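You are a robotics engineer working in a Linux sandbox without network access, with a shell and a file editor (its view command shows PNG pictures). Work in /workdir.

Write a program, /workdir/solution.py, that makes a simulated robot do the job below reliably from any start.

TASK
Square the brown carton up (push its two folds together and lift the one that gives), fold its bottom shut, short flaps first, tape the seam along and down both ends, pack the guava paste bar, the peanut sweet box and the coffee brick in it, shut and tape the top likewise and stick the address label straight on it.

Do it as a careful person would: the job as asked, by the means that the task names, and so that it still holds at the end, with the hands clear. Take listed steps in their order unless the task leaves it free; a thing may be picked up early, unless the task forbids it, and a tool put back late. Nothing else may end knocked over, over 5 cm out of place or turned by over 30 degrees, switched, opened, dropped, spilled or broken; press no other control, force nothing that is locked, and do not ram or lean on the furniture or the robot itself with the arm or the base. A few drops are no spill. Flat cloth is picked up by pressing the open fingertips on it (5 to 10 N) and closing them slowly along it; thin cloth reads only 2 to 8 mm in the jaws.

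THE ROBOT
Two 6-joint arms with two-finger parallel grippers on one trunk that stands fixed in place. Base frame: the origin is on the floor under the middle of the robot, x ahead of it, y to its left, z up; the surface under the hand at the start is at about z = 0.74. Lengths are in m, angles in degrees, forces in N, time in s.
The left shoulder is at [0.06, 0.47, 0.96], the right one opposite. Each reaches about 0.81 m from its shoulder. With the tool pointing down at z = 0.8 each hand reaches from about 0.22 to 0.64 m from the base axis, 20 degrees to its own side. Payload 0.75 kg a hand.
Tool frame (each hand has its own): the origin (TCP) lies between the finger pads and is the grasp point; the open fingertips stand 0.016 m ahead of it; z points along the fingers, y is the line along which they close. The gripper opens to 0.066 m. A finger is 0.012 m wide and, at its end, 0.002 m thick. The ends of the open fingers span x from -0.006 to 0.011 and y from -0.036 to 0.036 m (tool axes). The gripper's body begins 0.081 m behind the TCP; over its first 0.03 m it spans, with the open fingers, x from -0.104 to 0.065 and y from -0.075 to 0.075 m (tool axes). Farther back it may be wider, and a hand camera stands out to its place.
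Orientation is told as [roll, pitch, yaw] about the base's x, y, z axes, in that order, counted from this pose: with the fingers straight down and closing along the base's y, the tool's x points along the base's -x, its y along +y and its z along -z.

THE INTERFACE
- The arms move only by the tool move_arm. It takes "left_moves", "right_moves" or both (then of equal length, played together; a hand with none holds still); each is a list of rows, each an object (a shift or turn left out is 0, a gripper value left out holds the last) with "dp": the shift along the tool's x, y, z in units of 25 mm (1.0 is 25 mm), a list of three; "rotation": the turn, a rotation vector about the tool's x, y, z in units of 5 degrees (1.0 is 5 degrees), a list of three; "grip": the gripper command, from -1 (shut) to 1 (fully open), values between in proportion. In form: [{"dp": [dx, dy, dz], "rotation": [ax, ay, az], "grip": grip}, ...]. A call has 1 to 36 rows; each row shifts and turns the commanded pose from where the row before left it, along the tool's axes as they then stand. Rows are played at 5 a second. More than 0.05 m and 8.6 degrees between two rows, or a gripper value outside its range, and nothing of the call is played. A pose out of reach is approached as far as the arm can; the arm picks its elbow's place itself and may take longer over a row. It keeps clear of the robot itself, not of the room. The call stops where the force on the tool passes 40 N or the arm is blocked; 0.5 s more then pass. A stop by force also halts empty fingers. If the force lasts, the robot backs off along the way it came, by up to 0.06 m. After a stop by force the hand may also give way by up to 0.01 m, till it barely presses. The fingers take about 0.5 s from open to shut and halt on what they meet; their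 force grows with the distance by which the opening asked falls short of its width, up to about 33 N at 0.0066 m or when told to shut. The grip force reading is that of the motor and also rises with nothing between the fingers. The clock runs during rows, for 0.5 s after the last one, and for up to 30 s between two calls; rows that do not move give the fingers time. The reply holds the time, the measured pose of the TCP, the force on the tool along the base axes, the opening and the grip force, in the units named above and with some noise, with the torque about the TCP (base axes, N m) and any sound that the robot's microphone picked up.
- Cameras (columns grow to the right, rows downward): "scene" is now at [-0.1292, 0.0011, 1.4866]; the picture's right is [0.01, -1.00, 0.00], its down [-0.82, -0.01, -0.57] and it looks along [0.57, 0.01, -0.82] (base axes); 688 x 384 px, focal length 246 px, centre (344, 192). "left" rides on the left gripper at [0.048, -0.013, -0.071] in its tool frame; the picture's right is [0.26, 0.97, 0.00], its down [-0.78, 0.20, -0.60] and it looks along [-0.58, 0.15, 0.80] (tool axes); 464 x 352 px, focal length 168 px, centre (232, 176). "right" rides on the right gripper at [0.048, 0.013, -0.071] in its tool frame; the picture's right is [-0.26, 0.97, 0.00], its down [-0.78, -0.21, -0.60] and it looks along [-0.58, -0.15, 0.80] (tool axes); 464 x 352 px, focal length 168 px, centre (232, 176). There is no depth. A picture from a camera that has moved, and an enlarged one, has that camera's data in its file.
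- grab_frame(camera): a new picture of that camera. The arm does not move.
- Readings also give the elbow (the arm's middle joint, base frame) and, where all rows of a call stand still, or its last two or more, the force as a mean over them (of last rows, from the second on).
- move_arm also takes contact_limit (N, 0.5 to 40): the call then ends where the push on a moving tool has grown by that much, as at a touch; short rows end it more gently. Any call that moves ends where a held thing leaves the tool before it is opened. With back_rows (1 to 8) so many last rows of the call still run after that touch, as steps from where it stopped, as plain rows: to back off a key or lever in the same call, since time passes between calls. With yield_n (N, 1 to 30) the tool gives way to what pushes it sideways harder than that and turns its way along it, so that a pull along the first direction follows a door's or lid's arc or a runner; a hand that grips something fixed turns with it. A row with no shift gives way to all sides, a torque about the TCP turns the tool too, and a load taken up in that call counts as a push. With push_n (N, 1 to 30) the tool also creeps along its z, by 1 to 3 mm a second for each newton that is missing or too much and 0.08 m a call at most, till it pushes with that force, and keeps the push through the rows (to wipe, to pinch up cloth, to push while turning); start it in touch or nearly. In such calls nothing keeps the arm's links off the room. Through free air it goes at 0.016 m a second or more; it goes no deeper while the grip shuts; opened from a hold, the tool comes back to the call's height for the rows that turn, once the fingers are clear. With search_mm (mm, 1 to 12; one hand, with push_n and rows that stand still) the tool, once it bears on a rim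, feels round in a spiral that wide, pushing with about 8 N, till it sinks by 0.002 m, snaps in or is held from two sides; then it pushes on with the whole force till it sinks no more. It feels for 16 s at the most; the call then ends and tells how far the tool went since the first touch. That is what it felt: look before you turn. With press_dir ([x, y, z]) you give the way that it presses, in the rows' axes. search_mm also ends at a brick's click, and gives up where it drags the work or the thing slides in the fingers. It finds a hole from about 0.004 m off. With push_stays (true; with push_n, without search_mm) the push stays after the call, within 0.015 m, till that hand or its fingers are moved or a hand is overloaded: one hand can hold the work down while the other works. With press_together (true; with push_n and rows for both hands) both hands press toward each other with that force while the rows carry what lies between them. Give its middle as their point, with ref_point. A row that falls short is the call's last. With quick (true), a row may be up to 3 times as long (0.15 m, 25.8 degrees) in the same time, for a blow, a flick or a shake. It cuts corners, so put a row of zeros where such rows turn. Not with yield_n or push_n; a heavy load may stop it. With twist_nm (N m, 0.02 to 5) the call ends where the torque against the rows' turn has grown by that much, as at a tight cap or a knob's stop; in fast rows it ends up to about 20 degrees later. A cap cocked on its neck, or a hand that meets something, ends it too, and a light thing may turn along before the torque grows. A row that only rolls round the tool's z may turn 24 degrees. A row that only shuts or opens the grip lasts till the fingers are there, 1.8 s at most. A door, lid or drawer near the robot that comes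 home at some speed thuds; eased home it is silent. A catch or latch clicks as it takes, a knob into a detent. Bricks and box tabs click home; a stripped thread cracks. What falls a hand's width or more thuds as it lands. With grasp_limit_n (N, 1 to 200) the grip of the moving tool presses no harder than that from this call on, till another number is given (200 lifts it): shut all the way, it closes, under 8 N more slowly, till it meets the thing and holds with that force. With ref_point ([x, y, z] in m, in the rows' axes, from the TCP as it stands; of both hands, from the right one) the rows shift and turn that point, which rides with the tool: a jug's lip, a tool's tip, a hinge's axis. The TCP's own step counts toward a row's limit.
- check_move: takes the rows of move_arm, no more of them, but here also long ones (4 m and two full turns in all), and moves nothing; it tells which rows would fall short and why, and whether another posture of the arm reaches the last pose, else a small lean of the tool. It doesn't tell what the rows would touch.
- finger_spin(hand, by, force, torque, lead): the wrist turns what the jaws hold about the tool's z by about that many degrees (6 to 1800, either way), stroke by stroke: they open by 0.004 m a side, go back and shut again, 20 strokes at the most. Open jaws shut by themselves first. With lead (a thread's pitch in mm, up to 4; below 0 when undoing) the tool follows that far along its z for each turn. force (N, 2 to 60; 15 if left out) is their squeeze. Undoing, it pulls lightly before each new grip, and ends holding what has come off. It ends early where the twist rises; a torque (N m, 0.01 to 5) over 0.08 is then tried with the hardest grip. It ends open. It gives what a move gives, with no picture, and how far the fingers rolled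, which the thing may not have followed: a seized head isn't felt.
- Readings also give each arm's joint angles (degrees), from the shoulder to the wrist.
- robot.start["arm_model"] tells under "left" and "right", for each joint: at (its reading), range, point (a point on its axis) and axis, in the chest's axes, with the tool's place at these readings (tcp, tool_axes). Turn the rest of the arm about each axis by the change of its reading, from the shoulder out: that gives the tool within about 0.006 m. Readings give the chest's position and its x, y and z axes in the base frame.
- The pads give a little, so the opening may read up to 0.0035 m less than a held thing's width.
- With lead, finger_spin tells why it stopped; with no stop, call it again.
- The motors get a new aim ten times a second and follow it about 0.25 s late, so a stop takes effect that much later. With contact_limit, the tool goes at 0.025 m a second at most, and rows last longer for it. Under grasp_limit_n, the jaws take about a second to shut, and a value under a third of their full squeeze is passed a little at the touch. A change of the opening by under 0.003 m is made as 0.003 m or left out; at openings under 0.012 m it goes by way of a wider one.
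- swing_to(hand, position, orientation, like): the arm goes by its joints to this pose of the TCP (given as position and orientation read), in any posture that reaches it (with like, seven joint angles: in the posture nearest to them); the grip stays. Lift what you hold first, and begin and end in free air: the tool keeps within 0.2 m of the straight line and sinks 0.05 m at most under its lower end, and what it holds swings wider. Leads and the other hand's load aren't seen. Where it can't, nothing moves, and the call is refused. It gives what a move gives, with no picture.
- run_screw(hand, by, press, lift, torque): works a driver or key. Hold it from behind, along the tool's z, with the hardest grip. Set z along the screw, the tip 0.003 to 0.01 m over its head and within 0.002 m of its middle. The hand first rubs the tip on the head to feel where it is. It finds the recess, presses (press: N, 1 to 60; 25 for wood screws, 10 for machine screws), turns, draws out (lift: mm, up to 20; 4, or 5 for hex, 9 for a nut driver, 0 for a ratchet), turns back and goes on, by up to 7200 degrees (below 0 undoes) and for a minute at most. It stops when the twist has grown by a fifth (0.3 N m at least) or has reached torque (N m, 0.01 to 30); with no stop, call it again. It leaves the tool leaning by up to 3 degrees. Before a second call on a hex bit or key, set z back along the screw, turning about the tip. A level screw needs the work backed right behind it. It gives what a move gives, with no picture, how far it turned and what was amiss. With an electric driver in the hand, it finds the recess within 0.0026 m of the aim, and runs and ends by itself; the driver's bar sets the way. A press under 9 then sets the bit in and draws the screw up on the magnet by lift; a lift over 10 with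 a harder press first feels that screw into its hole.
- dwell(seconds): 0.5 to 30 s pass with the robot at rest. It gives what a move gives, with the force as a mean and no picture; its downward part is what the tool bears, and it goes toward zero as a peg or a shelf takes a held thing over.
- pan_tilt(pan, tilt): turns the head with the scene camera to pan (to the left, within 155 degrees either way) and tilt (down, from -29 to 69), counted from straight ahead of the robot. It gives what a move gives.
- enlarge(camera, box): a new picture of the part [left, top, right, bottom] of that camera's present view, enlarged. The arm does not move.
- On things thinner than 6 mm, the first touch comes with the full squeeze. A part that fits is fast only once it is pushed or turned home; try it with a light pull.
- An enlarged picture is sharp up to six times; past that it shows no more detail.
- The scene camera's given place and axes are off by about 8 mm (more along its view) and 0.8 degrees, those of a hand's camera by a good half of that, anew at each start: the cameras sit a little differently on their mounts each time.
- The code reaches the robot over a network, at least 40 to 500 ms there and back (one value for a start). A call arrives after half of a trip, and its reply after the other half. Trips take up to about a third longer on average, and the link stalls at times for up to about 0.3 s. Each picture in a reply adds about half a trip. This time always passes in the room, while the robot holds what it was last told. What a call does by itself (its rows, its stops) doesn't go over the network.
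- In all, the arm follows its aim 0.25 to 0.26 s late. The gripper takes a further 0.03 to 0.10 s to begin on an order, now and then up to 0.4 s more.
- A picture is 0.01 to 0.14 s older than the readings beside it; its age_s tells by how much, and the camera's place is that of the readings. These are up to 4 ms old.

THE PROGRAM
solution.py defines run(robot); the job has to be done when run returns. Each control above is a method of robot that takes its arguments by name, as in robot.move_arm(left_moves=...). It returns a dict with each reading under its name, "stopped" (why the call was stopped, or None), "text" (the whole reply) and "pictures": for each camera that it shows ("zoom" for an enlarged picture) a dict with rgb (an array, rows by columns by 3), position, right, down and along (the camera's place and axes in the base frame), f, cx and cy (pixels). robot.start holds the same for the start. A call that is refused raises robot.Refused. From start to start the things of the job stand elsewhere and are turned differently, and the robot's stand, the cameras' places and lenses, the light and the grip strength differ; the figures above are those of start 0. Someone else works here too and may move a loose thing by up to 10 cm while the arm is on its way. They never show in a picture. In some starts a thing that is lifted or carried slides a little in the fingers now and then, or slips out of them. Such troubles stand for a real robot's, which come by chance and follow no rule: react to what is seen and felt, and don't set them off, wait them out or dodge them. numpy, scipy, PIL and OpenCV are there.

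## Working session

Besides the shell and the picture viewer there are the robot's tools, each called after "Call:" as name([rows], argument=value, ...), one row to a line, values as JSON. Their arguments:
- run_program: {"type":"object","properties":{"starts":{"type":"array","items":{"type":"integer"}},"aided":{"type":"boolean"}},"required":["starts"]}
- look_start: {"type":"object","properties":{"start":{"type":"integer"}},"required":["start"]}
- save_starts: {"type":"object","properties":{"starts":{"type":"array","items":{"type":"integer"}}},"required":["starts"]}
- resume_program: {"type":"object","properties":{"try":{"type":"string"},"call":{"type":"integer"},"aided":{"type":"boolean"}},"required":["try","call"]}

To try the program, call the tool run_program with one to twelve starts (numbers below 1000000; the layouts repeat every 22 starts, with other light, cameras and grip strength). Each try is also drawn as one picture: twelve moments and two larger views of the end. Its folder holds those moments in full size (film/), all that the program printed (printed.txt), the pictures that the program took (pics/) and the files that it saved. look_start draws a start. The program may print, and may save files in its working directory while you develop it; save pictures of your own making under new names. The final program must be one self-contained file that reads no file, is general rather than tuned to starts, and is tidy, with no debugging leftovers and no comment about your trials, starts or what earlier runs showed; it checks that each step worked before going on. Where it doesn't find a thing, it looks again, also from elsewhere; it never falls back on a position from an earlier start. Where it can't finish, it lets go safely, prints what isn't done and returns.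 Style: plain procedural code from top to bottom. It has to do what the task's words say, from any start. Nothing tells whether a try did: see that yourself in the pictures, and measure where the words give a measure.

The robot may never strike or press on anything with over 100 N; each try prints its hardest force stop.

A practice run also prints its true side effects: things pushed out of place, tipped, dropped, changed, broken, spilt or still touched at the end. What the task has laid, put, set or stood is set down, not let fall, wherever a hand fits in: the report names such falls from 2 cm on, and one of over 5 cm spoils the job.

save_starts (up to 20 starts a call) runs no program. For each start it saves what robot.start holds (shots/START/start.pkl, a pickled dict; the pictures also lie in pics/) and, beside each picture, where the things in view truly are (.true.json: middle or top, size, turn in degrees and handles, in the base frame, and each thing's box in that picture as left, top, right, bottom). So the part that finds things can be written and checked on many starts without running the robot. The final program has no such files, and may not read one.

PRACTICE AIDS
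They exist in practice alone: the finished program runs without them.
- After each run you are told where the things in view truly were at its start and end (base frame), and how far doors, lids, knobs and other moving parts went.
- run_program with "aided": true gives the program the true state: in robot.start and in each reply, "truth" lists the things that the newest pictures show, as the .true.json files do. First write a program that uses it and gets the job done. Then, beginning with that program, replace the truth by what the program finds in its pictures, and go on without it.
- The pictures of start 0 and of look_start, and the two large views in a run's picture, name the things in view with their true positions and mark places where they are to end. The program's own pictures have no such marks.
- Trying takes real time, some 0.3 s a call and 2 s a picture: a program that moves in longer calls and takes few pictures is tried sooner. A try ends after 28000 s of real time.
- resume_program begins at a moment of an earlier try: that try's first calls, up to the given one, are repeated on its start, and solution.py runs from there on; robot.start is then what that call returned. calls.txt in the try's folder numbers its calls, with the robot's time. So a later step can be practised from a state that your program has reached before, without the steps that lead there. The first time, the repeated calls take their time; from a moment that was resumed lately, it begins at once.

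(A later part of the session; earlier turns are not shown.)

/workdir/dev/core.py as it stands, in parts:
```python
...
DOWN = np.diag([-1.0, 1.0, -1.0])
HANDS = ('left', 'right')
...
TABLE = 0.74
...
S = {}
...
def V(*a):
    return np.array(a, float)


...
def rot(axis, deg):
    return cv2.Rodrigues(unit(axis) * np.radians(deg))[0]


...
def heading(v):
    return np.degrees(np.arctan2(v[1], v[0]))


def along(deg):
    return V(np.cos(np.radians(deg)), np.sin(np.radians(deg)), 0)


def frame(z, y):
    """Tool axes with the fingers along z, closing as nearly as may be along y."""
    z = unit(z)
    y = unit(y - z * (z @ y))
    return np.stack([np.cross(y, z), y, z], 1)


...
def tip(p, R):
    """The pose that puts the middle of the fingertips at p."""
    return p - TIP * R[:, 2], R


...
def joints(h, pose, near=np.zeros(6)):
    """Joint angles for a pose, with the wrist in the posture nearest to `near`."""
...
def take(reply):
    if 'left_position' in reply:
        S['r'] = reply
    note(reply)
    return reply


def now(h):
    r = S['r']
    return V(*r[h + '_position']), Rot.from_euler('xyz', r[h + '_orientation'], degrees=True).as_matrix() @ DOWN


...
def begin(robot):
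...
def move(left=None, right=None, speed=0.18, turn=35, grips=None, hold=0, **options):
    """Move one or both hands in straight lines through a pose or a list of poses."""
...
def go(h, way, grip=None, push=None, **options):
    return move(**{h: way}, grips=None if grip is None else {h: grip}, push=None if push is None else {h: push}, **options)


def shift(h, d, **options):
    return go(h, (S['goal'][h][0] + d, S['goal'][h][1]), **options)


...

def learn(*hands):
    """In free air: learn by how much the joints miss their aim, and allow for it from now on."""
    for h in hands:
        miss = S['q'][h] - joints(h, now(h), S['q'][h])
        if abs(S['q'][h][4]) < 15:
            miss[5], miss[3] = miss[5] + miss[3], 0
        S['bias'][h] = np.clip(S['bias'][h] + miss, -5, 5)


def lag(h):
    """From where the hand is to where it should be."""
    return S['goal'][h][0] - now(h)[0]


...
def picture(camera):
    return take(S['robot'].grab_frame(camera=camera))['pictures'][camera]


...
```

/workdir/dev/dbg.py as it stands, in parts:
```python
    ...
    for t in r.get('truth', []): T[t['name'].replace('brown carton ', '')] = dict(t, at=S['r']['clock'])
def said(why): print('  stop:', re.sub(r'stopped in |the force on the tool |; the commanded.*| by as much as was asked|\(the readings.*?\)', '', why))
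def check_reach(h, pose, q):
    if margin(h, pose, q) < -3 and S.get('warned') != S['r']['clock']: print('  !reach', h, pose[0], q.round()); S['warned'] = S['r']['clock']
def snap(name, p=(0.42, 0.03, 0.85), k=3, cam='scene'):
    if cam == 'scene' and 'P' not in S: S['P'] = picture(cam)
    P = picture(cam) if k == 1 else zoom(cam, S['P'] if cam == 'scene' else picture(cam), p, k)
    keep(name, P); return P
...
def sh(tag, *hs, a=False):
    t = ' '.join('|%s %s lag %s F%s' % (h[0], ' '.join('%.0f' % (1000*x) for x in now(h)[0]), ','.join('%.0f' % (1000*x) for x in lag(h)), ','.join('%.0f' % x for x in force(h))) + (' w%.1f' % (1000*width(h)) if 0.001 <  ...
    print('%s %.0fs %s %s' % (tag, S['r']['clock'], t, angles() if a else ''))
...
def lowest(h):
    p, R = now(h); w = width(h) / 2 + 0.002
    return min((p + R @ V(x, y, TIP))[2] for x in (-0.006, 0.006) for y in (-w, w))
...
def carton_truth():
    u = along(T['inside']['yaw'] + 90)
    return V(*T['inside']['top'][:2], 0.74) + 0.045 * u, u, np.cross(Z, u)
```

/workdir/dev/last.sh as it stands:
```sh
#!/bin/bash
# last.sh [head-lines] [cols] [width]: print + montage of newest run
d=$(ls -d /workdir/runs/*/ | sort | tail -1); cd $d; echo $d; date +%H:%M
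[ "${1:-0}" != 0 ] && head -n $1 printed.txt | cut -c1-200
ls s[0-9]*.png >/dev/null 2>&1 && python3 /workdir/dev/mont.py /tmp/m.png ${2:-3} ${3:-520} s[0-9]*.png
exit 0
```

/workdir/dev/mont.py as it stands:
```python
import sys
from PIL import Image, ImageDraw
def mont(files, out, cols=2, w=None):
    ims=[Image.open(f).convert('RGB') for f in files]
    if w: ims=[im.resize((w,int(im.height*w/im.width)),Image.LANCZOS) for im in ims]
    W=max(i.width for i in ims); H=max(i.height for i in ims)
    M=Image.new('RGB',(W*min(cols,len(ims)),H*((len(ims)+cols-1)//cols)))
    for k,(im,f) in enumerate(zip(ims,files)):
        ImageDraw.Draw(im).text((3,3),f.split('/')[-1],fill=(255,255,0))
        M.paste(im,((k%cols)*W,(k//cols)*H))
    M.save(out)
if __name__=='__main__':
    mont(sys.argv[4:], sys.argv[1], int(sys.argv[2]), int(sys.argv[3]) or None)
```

```bash
cd /workdir/dev
cat > tr.py <<'E'
import json,numpy as np
def truth(s,cam='scene'):
    d=json.load(open(f'/workdir/shots/{s}/pics/000_{cam}.true.json')); d=d if isinstance(d,list) else d['things']
    return {t['name']:t for t in d}
E
python3 - <<'E'
from tr import *
for s in range(20):
    T={**truth(s,'left'),**truth(s,'right'),**truth(s)}
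    i=T.get('brown carton inside')
    if not i: print(s,'none'); continue
    a=np.radians(i['yaw']+90); u=np.array([np.cos(a),np.sin(a)]); v=np.array([-u[1],u[0]]); c=np.array(i['top'][:2])+0.045*u
    out='%2d c %.3f %.3f yaw %4.0f  Rfold %s'%(s,*c,np.degrees(a),(c-0.29*v).round(2))
    g=T.get('red tape gun')
    if g:
        b=np.radians(g['yaw']); G=np.array([[np.cos(b),-np.sin(b)],[np.sin(b),np.cos(b)]]); r=np.array(g['centre'][:2])+G@[0.0345,0.0085]
        out+=' roll gap %3.0f at u %4.0f'%(1000*(-(r-c)@v-0.29-0.054),1000*(r-c)@u)
    else: out+=' '*24
    best=9
    for n in ('guava paste bar','peanut sweet box','coffee brick'):
        if n in T:
            t=T[n]; b=np.radians(t['yaw']); G=np.array([[np.cos(b),-np.sin(b)],[np.sin(b),np.cos(b)]])
            pts=np.array([np.array(t['centre'][:2])+G@(np.array([x,y])*t['size'][:2]) for x in np.linspace(-.5,.5,15) for y in np.linspace(-.5,.5,7)])-c
            m=abs(pts@u)<0.06
            if m.any(): best=min(best,(pts@v)[m].min()-0.12)
    print(out,' goods gap %.0f'%(1000*best), 'leaflet',T.get('leaflet',{}).get('centre'))
E
```

```text
 0 c 0.450 0.110 yaw    0  Rfold [ 0.45 -0.18] roll gap  32 at u   33  goods gap 42 leaflet None
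 1 c 0.500 0.060 yaw    0  Rfold [ 0.5  -0.23]                          goods gap 9000 leaflet None
 2 c 0.358 0.129 yaw    7  Rfold [ 0.39 -0.16] roll gap  47 at u   64  goods gap 98 leaflet [0.74, -0.115, 0.873]
 3 c 0.436 0.109 yaw   -6  Rfold [ 0.41 -0.18] roll gap  40 at u  195  goods gap 111 leaflet None
 4 c 0.434 0.142 yaw   -4  Rfold [ 0.41 -0.15] roll gap  60 at u   78  goods gap 35 leaflet None
 5 c 0.387 0.149 yaw    0  Rfold [ 0.39 -0.14]                          goods gap 89 leaflet None
 6 c 0.462 0.108 yaw    8  Rfold [ 0.5  -0.18] roll gap  33 at u    7  goods gap 96 leaflet None
 7 c 0.451 0.095 yaw    7  Rfold [ 0.49 -0.19] roll gap   9 at u   38  goods gap 174 leaflet [0.742, 0.103, 0.873]
 8 c 0.476 0.156 yaw   -4  Rfold [ 0.46 -0.13] roll gap  58 at u   90  goods gap 42 leaflet None
 9 c 0.488 0.082 yaw    1  Rfold [ 0.49 -0.21] roll gap   0 at u   46  goods gap 86 leaflet None
10 c 0.367 0.119 yaw   26  Rfold [ 0.49 -0.14] roll gap  21 at u -121  goods gap 110 leaflet None
11 c 0.438 0.095 yaw   -9  Rfold [ 0.39 -0.19] roll gap  14 at u   80  goods gap 45 leaflet [0.723, 0.114, 0.873]
12 c 0.463 0.124 yaw  -25  Rfold [ 0.34 -0.14]                          goods gap 52 leaflet [0.72, 0.053, 0.873]
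13 c 0.450 0.110 yaw    0  Rfold [ 0.45 -0.18] roll gap  32 at u   33  goods gap 80 leaflet None
14 c 0.471 0.082 yaw   -7  Rfold [ 0.44 -0.21] roll gap -17 at u  198  goods gap 164 leaflet None
15 c 0.450 0.110 yaw    0  Rfold [ 0.45 -0.18] roll gap  32 at u   33  goods gap 41 leaflet None
16 c 0.440 0.136 yaw   14  Rfold [ 0.51 -0.15] roll gap  51 at u   18  goods gap 51 leaflet None
17 c 0.443 0.033 yaw   13  Rfold [ 0.51 -0.25] roll gap   2 at u   51  goods gap 134 leaflet None
18 c 0.424 0.057 yaw   -2  Rfold [ 0.41 -0.23] roll gap   4 at u  107  goods gap 81 leaflet None
19 c 0.484 0.077 yaw    0  Rfold [ 0.48 -0.21] roll gap  35 at u   62  goods gap 74 leaflet None
```

```bash
cd /workdir/dev; cat > e9.py <<'E'
def run(robot):
    begin(robot)
    take(robot.pan_tilt(pan=0,tilt=48))
    def stop(out=0,up=0):
        return tip(c+(0.122+out)*v+(0.0015+up)*Z,frame(rot(u,-15)@-Z,u))
    def lift(rho,tilt,th,out=0,up=0):
        t=np.radians(th); K=c-(0.122+out)*v+0.17*(Z*np.sin(t)-v*np.cos(t))+up*Z
        if rho is None: return tip(K+0.003*Z,frame(rot(u,tilt)@-Z,-u))
        R=rot(u,tilt)@rot(Z,heading(u)+90-rho)@DOWN
        return tip(K+0.003*Z+0.033*R[:,1],R)
    for rho,tr,f in [(None,25,16),(35,30,16),(50,30,16),(65,30,16),(80,30,16),(50,22,16),(None,18,12)]:
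        picture('scene'); c,u,v=carton_truth()
        sq=lambda f,d=0,e=0:{'left':-f*v-d*Z,'right':f*v-e*Z}
        move(left=[stop(0.02,0.04)],right=[lift(rho,tr,0,0.015,0.04)],grips={'left':-1,'right':-1 if rho is None else 1}); learn(*HANDS)
        move(left=stop(0.02),right=lift(rho,tr,0,0.015),speed=0.05,push=sq(0,4,4),hold=1); l0=[round(1000*(lowest(h)-TABLE),1) for h in HANDS]
        move(left=stop(),right=lift(rho,tr,0),speed=0.04,push=sq(3,4,4))
        move(left=stop(),right=lift(rho,tr,0),push=sq(f,4,2),hold=4); res=[T['left wall']['now']]; low=[round(1000*(lowest(h)-TABLE),1) for h in HANDS]
        gap=lag('left')@v-lag('right')@v
        if gap>0.025: sh('slipped',*HANDS); return
        for th in (4,8,12):
            move(left=stop(),right=lift(rho,tr,th),speed=0.05,push=sq(f,4,0)); res.append(T['left wall']['now'])
        print(rho,tr,f,'low',*l0,*low,'gap %.0f'%(1000*gap),'->',*res)
        move(left=stop(),right=lift(rho,tr,1),push=sq(1),speed=0.05)
        move(left=[stop(0.02,0.005),stop(0.02,0.04)],right=[lift(rho,tr,1,0.02),lift(rho,tr,0,0.02,0.04)],push=sq(0),speed=0.08)
E
cat core.py dbg.py e9.py > ../solution.py
```

```text
(no output)
```

Call:
run_program(starts=[5,8], aided=true)

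```text
start 5: the program ran to its end; ended at 87 s after 71 calls; force stops 4, the hardest at 42 N; side effects: none; picture: runs/020_start5/film.png
truly, at the start (base frame, m): brown carton middle [0.386, 0.149, 0.742], turned -90.0 degrees; guava paste bar middle [0.328, 0.419, 0.759], turned 126.0 degrees; brown carton inside top [0.342, 0.149, 0.828], turned -90.0 degrees; peanut sweet box middle [0.555, 0.333, 0.759], turned -58.0 degrees; coffee brick middle [0.679, 0.294, 0.761], turned -110.0 degrees; address label middle [0.41, -0.486, 0.815], turned -89.0 degrees; brown carton left wall middle [0.386, 0.184, 0.749], turned to 2.0 degrees (shut 90.0, open 0.0); brown carton left top flap middle [0.476, 0.185, 0.749], turned to 0.0 degrees (shut 90.0, open 0.0); brown carton left bottom flap middle [0.296, 0.184, 0.749], turned to 0.0 degrees (shut 90.0, open 0.0); brown carton back bottom flap middle [0.293, -0.021, 0.752], turned to 0.0 degrees (shut 90.0, open 0.0); brown carton front top flap middle [0.48, 0.149, 0.742], turned to 0.0 degrees (shut 90.0, open 0.0); brown carton back wall middle [0.387, -0.021, 0.752], turned to 178.0 degrees (shut 90.0, open 0.0); brown carton front bottom flap middle [0.293, 0.148, 0.742], turned to 0.0 degrees (shut 90.0, open 0.0); brown carton back top flap middle [0.481, -0.02, 0.752], turned to 0.0 degrees (shut 90.0, open 0.0)
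truly, at the end (base frame, m): brown carton middle [0.387, 0.145, 0.742], turned -87.0 degrees; guava paste bar middle [0.328, 0.419, 0.759], turned 126.0 degrees; brown carton inside top [0.343, 0.143, 0.828], turned -87.0 degrees; peanut sweet box middle [0.555, 0.333, 0.759], turned -58.0 degrees; coffee brick middle [0.679, 0.294, 0.761], turned -110.0 degrees; address label middle [0.41, -0.486, 0.815], turned -89.0 degrees; brown carton left wall middle [0.386, 0.18, 0.749], turned to 2.0 degrees (shut 90.0, open 0.0); brown carton right wall middle [0.398, -0.06, 0.745], turned to 2.0 degrees (shut 90.0, open 0.0); brown carton left top flap middle [0.476, 0.185, 0.749], turned to 0.1 degrees (shut 90.0, open 0.0); brown carton left bottom flap middle [0.296, 0.176, 0.749], turned to 0.1 degrees (shut 90.0, open 0.0); brown carton right top flap middle [0.488, -0.055, 0.745], turned to -0.0 degrees (shut 90.0, open 0.0); brown carton back wall middle [0.396, -0.025, 0.752], turned to 178.0 degrees (shut 90.0, open 0.0); brown carton right bottom flap middle [0.308, -0.064, 0.745], turned to -0.0 degrees (shut 90.0, open 0.0); red tape gun middle [0.495, -0.309, 0.769], turned -5.0 degrees; brown carton back top flap middle [0.49, -0.02, 0.751], turned to 0.2 degrees (shut 90.0, open 0.0); brown carton back bottom flap middle [0.302, -0.029, 0.751], turned to 0.2 degrees (shut 90.0, open 0.0)
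truly, parts that move: brown carton left wall turns from 90 (shut) to 0 (open) degrees: 2 at the start, 2 to 14.6 on the way, 2 at the end; brown carton left top flap turns from 90 (shut) to 0 (open) degrees: 0 at the start, 0 to 0.1 on the way, 0.1 at the end; brown carton left bottom flap turns from 90 (shut) to 0 (open) degrees: 0 at the start, 0 to 0.1 on the way, 0.1 at the end; brown carton back bottom flap turns from 90 (shut) to 0 (open) degrees: 0 at the start, 0 to 0.2 on the way, 0.2 at the end; brown carton front top flap turns from 90 (shut) to 0 (open) degrees: 0 at the start, 0 to 0 on the way, 0 at the end; brown carton back wall turns from 90 (shut) to 0 (open) degrees: 178 at the start, 165.4 to 178 on the way, 178 at the end; brown carton front bottom flap turns from 90 (shut) to 0 (open) degrees: 0 at the start, 0 to 0 on the way, 0 at the end; brown carton back top flap turns from 90 (shut) to 0 (open) degrees: 0 at the start, 0 to 0.2 on the way, 0.2 at the end
None 25 16 low -0.5 -0.9 -0.4 0.3 gap 4 -> 2.0 5.5 10.1 14.5
  stop: row 3 (left hand): passed its limit at 42 N 
35 30 16 low -0.5 -2.1 4.7 2.1 gap 13 -> 2.2 2.2 2.2 2.2
50 30 16 low -0.4 0.8 -0.5 1.6 gap 6 -> 2.0 6.6 8.7 14.2
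65 30 16 low -0.2 1.3 0.1 0.4 gap 6 -> 2.0 4.4 10.9 14.6
  stop: row 3 (left hand): passed its limit at 40 N 
  stop: row 3 (left hand): passed its limit at 40 N 
80 30 16 low -0.4 -0.5 -0.5 0.4 gap 0 -> 2.0 5.6 9.4 13.4
  stop: row 3 (left hand): passed its limit at 41 N 
50 22 16 low -0.6 -2.2 -0.3 1.6 gap 5 -> 2.0 4.9 8.6 12.9
None 18 12 low -0.4 -0.2 -0.2 -2.3 gap 3 -> 2.0 2.0 2.0 2.0

start 8: the program ran to its end; ended at 90 s after 71 calls; force stops 0; side effects: none; picture: runs/020_start8/film.png
truly, at the start (base frame, m): guava paste bar middle [0.333, 0.36, 0.759], turned 71.0 degrees; brown carton inside top [0.431, 0.159, 0.828], turned -94.0 degrees; peanut sweet box middle [0.588, 0.356, 0.759], turned 13.0 degrees; coffee brick middle [0.45, 0.427, 0.761], turned -115.0 degrees; address label middle [0.508, -0.48, 0.815], turned -55.0 degrees; brown carton back bottom flap middle [0.369, -0.007, 0.752], turned to 0.0 degrees (shut 90.0, open 0.0); brown carton back wall middle [0.462, -0.014, 0.752], turned to 178.0 degrees (shut 90.0, open 0.0); brown carton left bottom flap middle [0.388, 0.197, 0.749], turned to 0.0 degrees (shut 90.0, open 0.0); brown carton back top flap middle [0.556, -0.021, 0.752], turned to 0.0 degrees (shut 90.0, open 0.0); brown carton left wall middle [0.478, 0.19, 0.749], turned to 2.0 degrees (shut 90.0, open 0.0); brown carton front bottom flap middle [0.382, 0.162, 0.742], turned to 0.0 degrees (shut 90.0, open 0.0); red tape gun middle [0.503, -0.261, 0.769], turned 1.0 degrees; brown carton left top flap middle [0.567, 0.184, 0.749], turned to 0.0 degrees (shut 90.0, open 0.0)
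truly, at the end (base frame, m): guava paste bar middle [0.333, 0.36, 0.759], turned 71.0 degrees; brown carton inside top [0.439, 0.147, 0.828], turned -94.0 degrees; peanut sweet box middle [0.588, 0.356, 0.759], turned 13.0 degrees; coffee brick middle [0.45, 0.427, 0.761], turned -115.0 degrees; address label middle [0.508, -0.48, 0.815], turned -55.0 degrees; red tape gun middle [0.503, -0.261, 0.769], turned 1.0 degrees; brown carton left wall middle [0.487, 0.179, 0.749], turned to 2.3 degrees (shut 90.0, open 0.0); brown carton right wall middle [0.468, -0.061, 0.745], turned to 2.3 degrees (shut 90.0, open 0.0); brown carton left bottom flap middle [0.397, 0.186, 0.749], turned to 0.0 degrees (shut 90.0, open 0.0); brown carton right top flap middle [0.558, -0.068, 0.745], turned to -0.0 degrees (shut 90.0, open 0.0); brown carton left top flap middle [0.576, 0.172, 0.749], turned to 0.0 degrees (shut 90.0, open 0.0); brown carton right bottom flap middle [0.378, -0.054, 0.745], turned to -0.0 degrees (shut 90.0, open 0.0); brown carton back wall middle [0.471, -0.026, 0.752], turned to 177.7 degrees (shut 90.0, open 0.0); brown carton front bottom flap middle [0.39, 0.151, 0.742], turned to 0.0 degrees (shut 90.0, open 0.0); brown carton back top flap middle [0.564, -0.033, 0.752], turned to 0.0 degrees (shut 90.0, open 0.0); brown carton back bottom flap middle [0.377, -0.018, 0.752], turned to 0.0 degrees (shut 90.0, open 0.0)
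truly, parts that move: brown carton back bottom flap turns from 90 (shut) to 0 (open) degrees: 0 at the start, 0 to 0 on the way, 0 at the end; brown carton back wall turns from 90 (shut) to 0 (open) degrees: 178 at the start, 160.2 to 178 on the way, 177.7 at the end; brown carton left bottom flap turns from 90 (shut) to 0 (open) degrees: 0 at the start, 0 to 0 on the way, 0 at the end; brown carton back top flap turns from 90 (shut) to 0 (open) degrees: 0 at the start, 0 to 0 on the way, 0 at the end; brown carton left wall turns from 90 (shut) to 0 (open) degrees: 2 at the start, 2 to 19.7 on the way, 2.3 at the end; brown carton front bottom flap turns from 90 (shut) to 0 (open) degrees: 0 at the start, 0 to 0 on the way, 0 at the end; brown carton left top flap turns from 90 (shut) to 0 (open) degrees: 0 at the start, 0 to 0 on the way, 0 at the end; brown carton right wall turns from 90 (shut) to 0 (open) degrees: 2.3 at the start, 2.3 to 2.3 on the way, 2.3 at the end
None 25 16 low 2.4 0.1 2.8 -0.3 gap -2 -> 3.1 6.9 11.3 15.9
35 30 16 low 2.4 0.8 2.8 0.8 gap 1 -> 2.2 5.3 10.0 15.2
50 30 16 low 2.4 0.4 2.6 -0.0 gap 0 -> 2.0 5.7 11.7 15.8
65 30 16 low 2.5 1.0 2.8 -0.2 gap 1 -> 2.0 6.7 13.0 17.6
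80 30 16 low 2.5 2.4 2.8 0.1 gap 2 -> 2.0 7.8 15.3 19.7
50 22 16 low 2.5 0.4 2.7 0.2 gap 0 -> 2.0 5.5 9.8 13.7
None 18 12 low 2.3 0.1 2.6 0.7 gap -3 -> 2.2 6.3 11.2 15.0
```

```bash
cd /workdir/dev
python3 - <<'E'
s=open('core.py').read()
s=s.replace('''def learn(*hands):''','''def touch(h, d, limit=9):
    """Move on along d until something is felt. Returns whether it was."""
    return shift(h, d, speed=0.02, contact_limit=limit) is not None


def learn(*hands):''')
open('core.py','w').write(s)
s=open('dbg.py').read()
s=s.replace("def said(why): print(","def said(why):\n    S['stops'] = S.get('stops', 0) + ('40 N' in why or 'reach' in why or 'blocked' in why or 'passed its' in why)\n    if S['stops'] > 3: raise SystemExit('too many stops')\n    if 'touch' not in why and 'grown' not in why: print(")
open('dbg.py','w').write(s)
E
cat > e8.py <<'E'
def run(robot):
    begin(robot)
    take(robot.pan_tilt(pan=0,tilt=48))
    c,u,v=carton_truth(); yaw=heading(u); dz={'left':0,'right':0}
    def stop(c,yaw,tilt=15,out=0,up=0):
        u=along(yaw); v=np.cross(Z,u)
        return tip(c+(0.122+out)*v+(0.0015+up+dz['left'])*Z,frame(rot(u,-tilt)@-Z,u))
    def hook(c,yaw,th,tilt,d,out=0,up=0,roll=0):
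        u=along(yaw); v=np.cross(Z,u); t=np.radians(th)
        R=rot(u,tilt)@rot(Z,yaw+roll)@DOWN
        K=c-0.122*v+0.17*(Z*np.sin(t)-v*np.cos(t))
        p=K-d*Z+d*np.tan(np.radians(min(tilt,90-th)))*v-out*v+(up+dz['right'])*Z
        return tip(p+0.033*R[:,1],R)
    def sq(f,down=0,yaw=yaw,dl=3):
        v=along(yaw+90); return {'left':-f*v-dl*Z,'right':f*v-down*Z}
    move(left=[stop(c,yaw,15,0.02,z) for z in (0.1,0.03)],right=[hook(c,yaw,0,25,0,0.015,z,15) for z in (0.1,0.03)],grips={'left':-1,'right':1}); learn(*HANDS)
    a={'left':stop(c,yaw,15,0.02),'right':hook(c,yaw,0,25,0,0.015,0,15)}
    move(**{h:(g[0]+0.012*Z,g[1]) for h,g in a.items()},speed=0.05)
    for h in HANDS:
        touch(h,-0.022*Z); dz[h]=now(h)[0][2]-a[h][0][2]; sh('table',h)
    print(dz)
    move(left=stop(c,yaw),right=hook(c,yaw,0,25,0,0,0,15),speed=0.04,push=sq(3,3)); sh('touch',*HANDS,a=True)
    move(left=stop(c,yaw),right=hook(c,yaw,0,25,0,0,0,15),push=sq(16,2),hold=4); sh('pushed',*HANDS,a=True)
    for th,f in [(5,16),(12,16),(22,12),(35,6),(50,3),(65,2)]:
        move(left=stop(c,yaw,15+th*0.4),right=hook(c,yaw,th,25+th*0.1,0.002+th*0.0003,roll=max(0,15-th*0.3)),push=sq(f),speed=0.06); sh('arc%d'%th,*HANDS,a=True)
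        if th==12 and T['left wall']['now']<6: return
    snap('65')
    c,yaw=V(0.41,0,TABLE),0
    move(left=stop(c,yaw,50,0,0.012),right=hook(c,yaw,75,32,0.025),push=sq(2,0,0,0),speed=0.08); sh('slid',*HANDS,a=True)
    move(left=stop(c,yaw,55,0,0.02),right=hook(c,yaw,88,32,0.035),push=sq(2,0,0,0),speed=0.06); sh('88',*HANDS,a=True)
    go('right',hook(c,yaw,90,32,0.035),push=sq(2,7,0)['right'],hold=2); sh('press',*HANDS,a=True); snap('90')
    go('left',[stop(c,yaw,50,0.03,0.07),stop(c,yaw,40,0.15,0.15)],push=0*Z); sh('alone','right',a=True)
    for top in (120,140):
        if T['left wall']['now']<50: return
        go('right',[hook(c,yaw,th,32,0.035) for th in np.linspace(95,top,5)],push=sq(1,5,0)['right'],speed=0.08,hold=2); sh('top%d'%top,'right',a=True)
        snap('top')
        go('right',[hook(c,yaw,th,32,0.035) for th in np.linspace(top,top-45,4)],push=sq(0,2,0)['right'],speed=0.08); sh('back','right',a=True)
        go('right',hook(c,yaw,top-45,32,0.035,0.04,0.03),push=0*Z,speed=0.05); sh('free',a=True)
        take(robot.dwell(seconds=3)); sh('later',a=True); snap('free')
        th=T['left wall']['now']
        if th<50 or top==140: return
        go('right',[hook(c,yaw,th,32,0.035,0.015,0.02),hook(c,yaw,th,32,0.035)],speed=0.05)
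        go('right',hook(c,yaw,max(90,th),32,0.035),push=sq(1,7,0)['right'],speed=0.05); sh('again','right',a=True)
E
cat core.py dbg.py e8.py > ../solution.py
```

```text
(no output)
```

Call:
run_program(starts=[5], aided=true)

```text
start 5: the program ran to its end; ended at 51 s after 34 calls; force stops 0; side effects: yd carton back is still touched; picture: runs/021_start5/film.png
truly, at the start (base frame, m): brown carton middle [0.386, 0.149, 0.742], turned -90.0 degrees; guava paste bar middle [0.328, 0.419, 0.759], turned 126.0 degrees; brown carton inside top [0.342, 0.149, 0.828], turned -90.0 degrees; peanut sweet box middle [0.555, 0.333, 0.759], turned -58.0 degrees; coffee brick middle [0.679, 0.294, 0.761], turned -110.0 degrees; address label middle [0.41, -0.486, 0.815], turned -89.0 degrees; brown carton left wall middle [0.386, 0.184, 0.749], turned to 2.0 degrees (shut 90.0, open 0.0); brown carton left top flap middle [0.476, 0.185, 0.749], turned to 0.0 degrees (shut 90.0, open 0.0); brown carton left bottom flap middle [0.296, 0.184, 0.749], turned to 0.0 degrees (shut 90.0, open 0.0); brown carton back bottom flap middle [0.293, -0.021, 0.752], turned to 0.0 degrees (shut 90.0, open 0.0); brown carton front top flap middle [0.48, 0.149, 0.742], turned to 0.0 degrees (shut 90.0, open 0.0); brown carton back wall middle [0.387, -0.021, 0.752], turned to 178.0 degrees (shut 90.0, open 0.0); brown carton front bottom flap middle [0.293, 0.148, 0.742], turned to 0.0 degrees (shut 90.0, open 0.0); brown carton back top flap middle [0.481, -0.02, 0.752], turned to 0.0 degrees (shut 90.0, open 0.0)
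truly, at the end (base frame, m): brown carton middle [0.413, -0.082, 0.742], turned -91.0 degrees; guava paste bar middle [0.333, 0.411, 0.759], turned 126.0 degrees; peanut sweet box middle [0.555, 0.333, 0.759], turned -58.0 degrees; coffee brick middle [0.679, 0.294, 0.761], turned -110.0 degrees; address label middle [0.41, -0.486, 0.815], turned -89.0 degrees; brown carton back wall middle [0.413, -0.056, 0.913], turned to 81.0 degrees (shut 90.0, open 0.0); brown carton back top flap middle [0.507, -0.057, 0.913], turned to 0.2 degrees (shut 90.0, open 0.0); brown carton back bottom flap middle [0.319, -0.054, 0.913], turned to 0.2 degrees (shut 90.0, open 0.0); brown carton right wall middle [0.411, -0.191, 0.828], turned to 99.0 degrees (shut 90.0, open 0.0); brown carton right top flap middle [0.501, -0.192, 0.828], turned to 0.7 degrees (shut 90.0, open 0.0); brown carton right bottom flap middle [0.321, -0.189, 0.828], turned to 0.0 degrees (shut 90.0, open 0.0); brown carton left wall middle [0.415, 0.053, 0.827], turned to 99.0 degrees (shut 90.0, open 0.0); brown carton front top flap middle [0.506, -0.084, 0.743], turned to 1.1 degrees (shut 90.0, open 0.0); brown carton front bottom flap middle [0.319, -0.081, 0.742], turned to 0.3 degrees (shut 90.0, open 0.0); brown carton left top flap middle [0.505, 0.051, 0.827], turned to 0.0 degrees (shut 90.0, open 0.0); brown carton left bottom flap middle [0.325, 0.054, 0.827], turned to 0.0 degrees (shut 90.0, open 0.0)
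truly, parts that move: brown carton left wall turns from 90 (shut) to 0 (open) degrees: 2 at the start, 2 to 135 on the way, 99 at the end; brown carton left top flap turns from 90 (shut) to 0 (open) degrees: 0 at the start, 0 to 0 on the way, 0 at the end; brown carton left bottom flap turns from 90 (shut) to 0 (open) degrees: 0 at the start, 0 to 0 on the way, 0 at the end; brown carton back bottom flap turns from 90 (shut) to 0 (open) degrees: 0 at the start, 0 to 0.2 on the way, 0.2 at the end; brown carton front top flap turns from 90 (shut) to 0 (open) degrees: 0 at the start, 0 to 1.3 on the way, 1.1 at the end; brown carton back wall turns from 90 (shut) to 0 (open) degrees: 178 at the start, 45 to 178 on the way, 81 at the end; brown carton front bottom flap turns from 90 (shut) to 0 (open) degrees: 0 at the start, 0 to 0.4 on the way, 0.3 at the end; brown carton back top flap turns from 90 (shut) to 0 (open) degrees: 0 at the start, 0 to 0.2 on the way, 0.2 at the end
  stop: row 5 (left hand): changed
table 7s |l 383 296 756 lag 0,0,0 F-2,1,5 
  stop: row 6 (right hand): changed
table 9s |r 378 -139 766 lag 0,0,0 F-0,-0,2 
{'left': np.float64(-0.0003718503074805479), 'right': np.float64(-0.001418961190400303)}
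touch 10s |l 385 273 758 lag 2,2,-2 F-5,3,3 |r 375 -119 772 lag 3,-2,-6 F-4,-6,3 lw=2 in[342, 148, 829] -90.0
pushed 12s |l 386 272 757 lag 1,3,-1 F-3,17,7 |r 377 -118 772 lag 2,-3,-6 F-5,-18,8 lw=2 in[342, 148, 829] -90.0
arc5 13s |l 385 273 756 lag 2,3,-0 F4,14,7 |r 376 -118 779 lag 4,-0,-1 F1,-15,-7 lw=4 in[342, 148, 829] -90.0
arc12 14s |l 384 274 756 lag 3,2,-0 F2,15,6 |r 378 -116 798 lag 3,1,-2 F-1,-17,-5 lw=10 in[341, 149, 829] -90.0
arc22 15s |l 384 276 756 lag 3,1,-0 F-1,12,6 |r 387 -105 832 lag -5,1,-10 F0,-13,-2 lw=23 in[344, 148, 829] -89.0
arc35 16s |l 384 279 755 lag 3,-0,-1 F-1,8,8 |r 391 -88 863 lag -7,4,-10 F-0,-8,-1 lw=35 in[346, 149, 830] -89.0
arc50 18s |l 386 283 755 lag 1,-4,-1 F-1,6,7 |r 400 -60 894 lag -13,8,-12 F-6,-15,8 lw=49 in[350, 152, 830] -88.0
arc65 19s |l 386 285 755 lag 1,-4,-2 F-2,3,13 |r 400 -20 921 lag -13,6,-19 F-5,-12,9 lw=66 in[351, 151, 831] -88.0
slid 22s |l 418 148 761 lag -8,-15,2 F-6,12,4 |r 417 -142 927 lag -7,3,-19 F5,-2,8 lw=73 rw=73 in[379, 14, 836] -91.0
88 23s |l 414 146 768 lag -4,-11,2 F2,6,2 |r 419 -102 937 lag -9,-5,-33 F-5,-8,21 lw=91 rw=91 in[378, 8, 840] -90.0
press 24s |l 414 146 768 lag -4,-11,2 F1,6,2 |r 419 -97 938 lag -9,-5,-33 F-6,-7,22 lw=92 rw=92 in[378, 8, 840] -90.0
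alone 26s |r 419 -97 938 lag -9,-5,-33 F-5,-6,24 lw=86 rw=86 in[377, 18, 828] -90.0
top120 28s |r 410 -29 896 lag -0,-9,-15 F2,2,8 lw=132 rw=132 in[370, -42, 828] -88.0
back 31s |r 408 -128 917 lag 3,-9,-19 F5,6,8 lw=119 rw=119 in[367, -108, 828] -89.0
free 33s  lw=107 rw=107 in[366, -129, 832] -89.0
later 36s  lw=107 rw=107 in[366, -128, 832] -89.0
again 40s |r 408 -56 910 lag 2,-8,-13 F-4,-3,7 ftf=1 lw=124 rw=124 in[366, -50, 830] -89.0
top140 43s |r 422 -8 890 lag -12,-6,-47 F-14,-18,31 ftf=1 lw=135 rw=135 in[382, -25, 828] -92.0
back 46s |r 409 -90 911 lag 1,-1,-8 F6,6,-1 ftf=1 lw=123 rw=123 in[368, -81, 828] -91.0
free 48s  ftf=1 lw=100 rw=100 in[368, -81, 828] -91.0
later 51s  ftf=1 lw=99 rw=99 in[368, -81, 828] -91.0
```

```bash
cd /workdir/dev; ./last.sh 3 3 420
```

```text
/workdir/runs/021_start5/
02:59
  stop: row 5 (left hand): changed
table 7s |l 383 296 756 lag 0,0,0 F-2,1,5 
  stop: row 6 (right hand): changed
```

View /tmp/m.png

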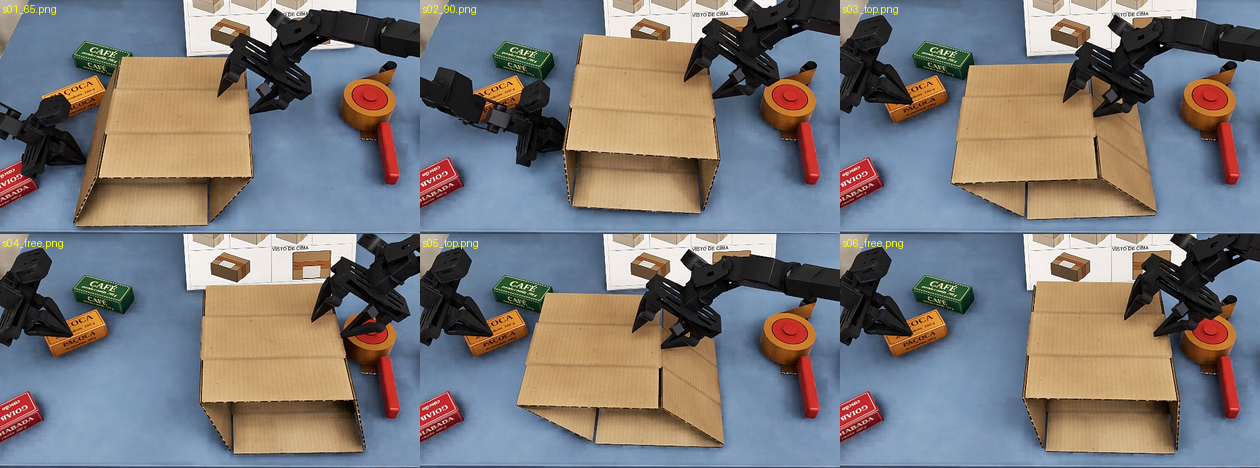

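```bash
cd /workdir/dev
cat > sq.py <<'E'

# ---------------------------------------------------------------- squaring

def stop_pose(c, yaw, tilt, out=0.0, up=0.0):
    """The left hand's shut fingers against the left fold of the lying carton."""
    u = along(yaw)
    return tip(c + (0.122 + out) * along(yaw + 90) + (0.0015 + up) * Z, frame(rot(u, -tilt) @ -Z, u))


def hook_pose(c, yaw, angle, out=0.0, up=0.0):
    """The right hand's open jaws over the right fold, when that is raised by the angle."""
    u, v = along(yaw), along(yaw + 90)
    tilt, lean, roll = (np.interp(angle, (0, 50, 88, 125), k) for k in ((25, 25, 9, 6), (0, 10, 22, 25), (15, 0, 0, 0)))
    R = rot(u, tilt) @ rot(Z, yaw + roll) @ DOWN @ rot(Y, -lean)
    wall = rot(u, -angle) @ -v
    edge = c - 0.12 * v + 0.0035 * Z + 0.17 * wall + 0.0035 * np.cross(u, wall)
    under = rot(u, min(tilt, 90 - angle)) @ -Z
    return tip(edge + 0.006 * under - out * v + up * Z + 0.033 * R[:, 1], R)


def square(c, yaw):
    def squeeze(f, left, right):
        return {'left': -f * along(yaw + 90) - left * Z, 'right': f * along(yaw + 90) - right * Z}
    move(left=[stop_pose(c, yaw, 15, 0.02, z) for z in (0.1, 0.03)], right=[hook_pose(c, yaw, 2, 0.015, z) for z in (0.1, 0.03)],
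         grips={'left': -1, 'right': 1})
    learn(*HANDS)
    move(left=stop_pose(c, yaw, 15, 0.02, 0.012), right=hook_pose(c, yaw, 2, 0.015, 0.012), speed=0.05)
    dz = {}
    for h in HANDS:
        start = S['goal'][h][0][2]
        touch(h, -0.022 * Z)
        dz[h] = now(h)[0][2] - start + 0.012
    print(dz)
    left, right = stop_pose(c, yaw, 15, 0, dz['left'] - 0.001), hook_pose(c, yaw, 2, 0, dz['right'] - 0.003)
    move(left, right, speed=0.04, push=squeeze(3, 3, 4)); sh('touch',*HANDS,a=True)
    move(left, right, push=squeeze(16, 3, 3), hold=4); sh('pushed',*HANDS,a=True)
    for angle, f in ((6, 16), (12, 16), (22, 12), (35, 6), (50, 3), (65, 2)):
        move(stop_pose(c, yaw, 15 + 0.4 * angle, 0, dz['left']), hook_pose(c, yaw, angle, 0, dz['right']), speed=0.06, push=squeeze(f, 3, 0))
        if angle in (12,65): sh('arc%d'%angle,*HANDS,a=True)
        if angle==12 and T['left wall']['now']<6: raise SystemExit
    c, yaw = V(0.42, 0.0, TABLE), 0.0
    move(stop_pose(c, yaw, 50, 0.002, 0.012), hook_pose(c, yaw, 72, 0, dz['right']), speed=0.08, push=squeeze(2, 0, 0)); sh('slid',*HANDS,a=True)
    move(stop_pose(c, yaw, 55, 0.002, 0.015), hook_pose(c, yaw, 90, 0, dz['right']), speed=0.06); sh('90',*HANDS,a=True)
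    go('right', hook_pose(c, yaw, 92, 0, dz['right']), push=squeeze(2, 0, 9)['right'], hold=2); sh('press',*HANDS,a=True)
    go('left', [stop_pose(c, yaw, 50, 0.02, 0.07), stop_pose(c, yaw, 40, 0.15, 0.15)], push=0 * Z); sh('alone','right',a=True)
    for angle, f in ((100, 8), (110, 4), (118, 3), (125, 3)):
        go('right', hook_pose(c, yaw, angle, 0, dz['right']), push=-f * Z, speed=0.06); sh('over%d'%angle,'right',a=True)
    go('right', [hook_pose(c, yaw, a, 0, z) for a, z in ((115, 0.002), (105, 0.004), (95, 0.006), (85, 0.01))], push=0 * Z, speed=0.06)
    go('right', hook_pose(c, yaw, 85, 0.03, 0.06)); sh('free','right',a=True)


# ---------------------------------------------------------------- turning the carton over

def clamp_pose(side, middle, axis, spread, slant, reach):
    """A hand's open fingertips on the wall that lies `reach` from the middle, side by side along `spread`."""
    R = rot(spread, side * slant) @ frame(-side * axis, side * spread)
    return tip(middle + side * (reach + 0.006 * abs(np.sin(np.radians(slant)))) * axis, R)


def stand(c, yaw):
    def hands(middle, yaw, pitch, slants, reach=0.1235):
        Q = rot(Z, yaw) @ rot(Y, pitch)
        return {h: clamp_pose(side, middle, Q @ Y, Q @ X, slant, reach) for h, side, slant in zip(HANDS, (1, -1), slants)}
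    def squeeze(f, yaw):
        return {'left': -f * along(yaw + 90), 'right': f * along(yaw + 90)}
    m = c + 0.0885 * Z
    move(**hands(m + 0.08 * Z, yaw, 0, (35, 35), 0.17), grips={'left': 0.8, 'right': 0.8})
    move(**hands(m, yaw, 0, (35, 35), 0.145)); learn(*HANDS)
    move(**hands(m, yaw, 0, (35, 35)), speed=0.04)
    move(**hands(m, yaw, 0, (35, 35)), push=squeeze(7, yaw), hold=3); sh('clamp',*HANDS,a=True)
    high = V(0.43, 0, TABLE + 0.19)
    move(**hands(high, 0, 0, (25, 5)), push=squeeze(7, 0), speed=0.08); sh('high',*HANDS,a=True)
    way = [hands(high, 0, p, (20, 0)) for p in (30, 60, 90)]
    move(**{h: [w[h] for w in way] for h in HANDS}, turn=30); sh('pitched',*HANDS,a=True); snap('pitched')
    for y in (16, 32, 48, 65):
        move(**hands(high, y, 90, (20 + 35 * y / 65, -55 * y / 65)), push=squeeze(7, y), speed=0.08)
    sh('yawed',*HANDS,a=True); print(S['q'])
    low = V(0.43, 0, TABLE + 0.137)
    move(**hands(low, 65, 90, (55, -55)), speed=0.05); sh('low',*HANDS,a=True); snap('low')
    move(**hands(low, 65, 90, (55, -55), 0.145), push=squeeze(0, 0), speed=0.04)
    move(**{h: (S['goal'][h][0] - 0.08 * S['goal'][h][1][:, 2] + 0.1 * Z, S['goal'][h][1]) for h in HANDS}); sh('free',a=True); snap('stood')
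E
cat > e10.py <<'E'
def run(robot):
    begin(robot)
    take(robot.pan_tilt(pan=0,tilt=48))
    c,u,v=carton_truth()
    square(c,heading(u))
    snap('square'); c,u,v=carton_truth()
    stand(c,heading(u))
E
cat core.py dbg.py sq.py e10.py > ../solution.py; python3 - <<'E'
exec(open('/workdir/dev/core.py').read()); exec(open('/workdir/dev/sq.py').read())
np.set_printoptions(precision=2,suppress=True)
print(clamp_pose(1,0*Z,Y,X,35,0.12)[1][:,2],clamp_pose(-1,0*Z,Y,X,35,0.12)[1][:,2])
for a in (2,65,90,125): g=hook_pose(V(0.42,0,0.74),0,a); print(g[0],g[1][:,2],joints('right',g).round())
E
```

```text
[ 0.   -0.82 -0.57] [ 0.    0.82 -0.57]
[ 0.41 -0.27  0.77] [ 0.01  0.42 -0.91] [ 19.  29. 116.  45.  35. -32.]
[ 0.42 -0.17  0.92] [ 0.25  0.31 -0.92] [ 38.  13. 105.   8.  39.  36.]
[ 0.41 -0.09  0.93] [ 0.38  0.14 -0.92] [ 51.  22.  89. -16.  49.  61.]
[0.41 0.   0.9 ] [ 0.42  0.09 -0.9 ] [ 59.  39.  65. -22.  59.  69.]
```

Call:
run_program(starts=[5], aided=true)

```text
start 5: the program ran to its end; ended at 14 s after 9 calls; force stops 0; side effects: yd carton is still touched; yd carton right is still touched; yd carton left is still touched; picture: runs/022_start5/film.png
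truly, at the start (base frame, m): brown carton middle [0.386, 0.149, 0.742], turned -90.0 degrees; guava paste bar middle [0.328, 0.419, 0.759], turned 126.0 degrees; brown carton inside top [0.342, 0.149, 0.828], turned -90.0 degrees; peanut sweet box middle [0.555, 0.333, 0.759], turned -58.0 degrees; coffee brick middle [0.679, 0.294, 0.761], turned -110.0 degrees; address label middle [0.41, -0.486, 0.815], turned -89.0 degrees; brown carton left wall middle [0.386, 0.184, 0.749], turned to 2.0 degrees (shut 90.0, open 0.0); brown carton left top flap middle [0.476, 0.185, 0.749], turned to 0.0 degrees (shut 90.0, open 0.0); brown carton left bottom flap middle [0.296, 0.184, 0.749], turned to 0.0 degrees (shut 90.0, open 0.0); brown carton back bottom flap middle [0.293, -0.021, 0.752], turned to 0.0 degrees (shut 90.0, open 0.0); brown carton front top flap middle [0.48, 0.149, 0.742], turned to 0.0 degrees (shut 90.0, open 0.0); brown carton back wall middle [0.387, -0.021, 0.752], turned to 178.0 degrees (shut 90.0, open 0.0); brown carton front bottom flap middle [0.293, 0.148, 0.742], turned to 0.0 degrees (shut 90.0, open 0.0); brown carton back top flap middle [0.481, -0.02, 0.752], turned to 0.0 degrees (shut 90.0, open 0.0)
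truly, at the end (base frame, m): brown carton middle [0.386, 0.148, 0.75], turned -90.0 degrees; guava paste bar middle [0.328, 0.419, 0.759], turned 126.0 degrees; brown carton inside top [0.342, 0.153, 0.837], turned -90.0 degrees; peanut sweet box middle [0.555, 0.333, 0.759], turned -58.0 degrees; coffee brick middle [0.679, 0.294, 0.761], turned -110.0 degrees; address label middle [0.41, -0.486, 0.815], turned -89.0 degrees; brown carton right wall middle [0.388, -0.057, 0.767], turned to 2.0 degrees (shut 90.0, open 0.0); brown carton left wall middle [0.386, 0.183, 0.755], turned to 2.0 degrees (shut 90.0, open 0.0); brown carton back wall middle [0.387, -0.021, 0.771], turned to 178.0 degrees (shut 90.0, open 0.0); brown carton right bottom flap middle [0.298, -0.057, 0.767], turned to -0.0 degrees (shut 90.0, open 0.0); brown carton left top flap middle [0.476, 0.184, 0.755], turned to 0.0 degrees (shut 90.0, open 0.0); brown carton left bottom flap middle [0.296, 0.183, 0.755], turned to 0.0 degrees (shut 90.0, open 0.0); brown carton back bottom flap middle [0.294, -0.022, 0.771], turned to 0.0 degrees (shut 90.0, open 0.0); brown carton back top flap middle [0.481, -0.021, 0.772], turned to 0.0 degrees (shut 90.0, open 0.0); brown carton front top flap middle [0.48, 0.148, 0.751], turned to -0.0 degrees (shut 90.0, open 0.0); brown carton front bottom flap middle [0.293, 0.147, 0.75], turned to 0.0 degrees (shut 90.0, open 0.0)
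truly, parts that move: brown carton left wall turns from 90 (shut) to 0 (open) degrees: 2 at the start, 2 to 2 on the way, 2 at the end; brown carton left top flap turns from 90 (shut) to 0 (open) degrees: 0 at the start, 0 to 0 on the way, 0 at the end; brown carton left bottom flap turns from 90 (shut) to 0 (open) degrees: 0 at the start, 0 to 0 on the way, 0 at the end; brown carton back bottom flap turns from 90 (shut) to 0 (open) degrees: 0 at the start, 0 to 0 on the way, 0 at the end; brown carton front top flap turns from 90 (shut) to 0 (open) degrees: 0 at the start, 0 to 0 on the way, -0 at the end; brown carton back wall turns from 90 (shut) to 0 (open) degrees: 178 at the start, 178 to 178 on the way, 178 at the end; brown carton front bottom flap turns from 90 (shut) to 0 (open) degrees: 0 at the start, 0 to 0 on the way, 0 at the end; brown carton back top flap turns from 90 (shut) to 0 (open) degrees: 0 at the start, 0 to 0 on the way, 0 at the end
  stop: row 5 (left hand): changed
  stop: row 6 (right hand): changed
{'left': np.float64(-0.00037185030748055833), 'right': np.float64(-0.002141506022231298)}
touch 11s |l 387 275 757 lag 0,0,-2 F-6,5,4 |r 378 -116 770 lag 1,0,-7 F-4,-8,4 lw=2 in[342, 150, 829] -89.0
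pushed 12s |l 388 274 757 lag -1,1,-2 F-6,19,10 |r 379 -116 769 lag -0,-0,-6 F-5,-20,10 lw=2 in[343, 150, 829] -89.0
arc12 14s |l 386 273 756 lag 1,3,-0 F-0,14,6 |r 379 -118 797 lag 1,5,-2 F6,-10,-5 lw=2 in[342, 153, 837] -90.0
```

```bash
cd /workdir/dev; ./last.sh 6 4 400
```

```text
/workdir/runs/022_start5/
03:02
  stop: row 5 (left hand): changed
  stop: row 6 (right hand): changed
{'left': np.float64(-0.00037185030748055833), 'right': np.float64(-0.002141506022231298)}
touch 11s |l 387 275 757 lag 0,0,-2 F-6,5,4 |r 378 -116 770 lag 1,0,-7 F-4,-8,4 lw=2 in[342, 150, 829] -89.0
pushed 12s |l 388 274 757 lag -1,1,-2 F-6,19,10 |r 379 -116 769 lag -0,-0,-6 F-5,-20,10 lw=2 in[343, 150, 829] -89.0
arc12 14s |l 386 273 756 lag 1,3,-0 F-0,14,6 |r 379 -118 797 lag 1,5,-2 F6,-10,-5 lw=2 in[342, 153, 837] -90.0
```

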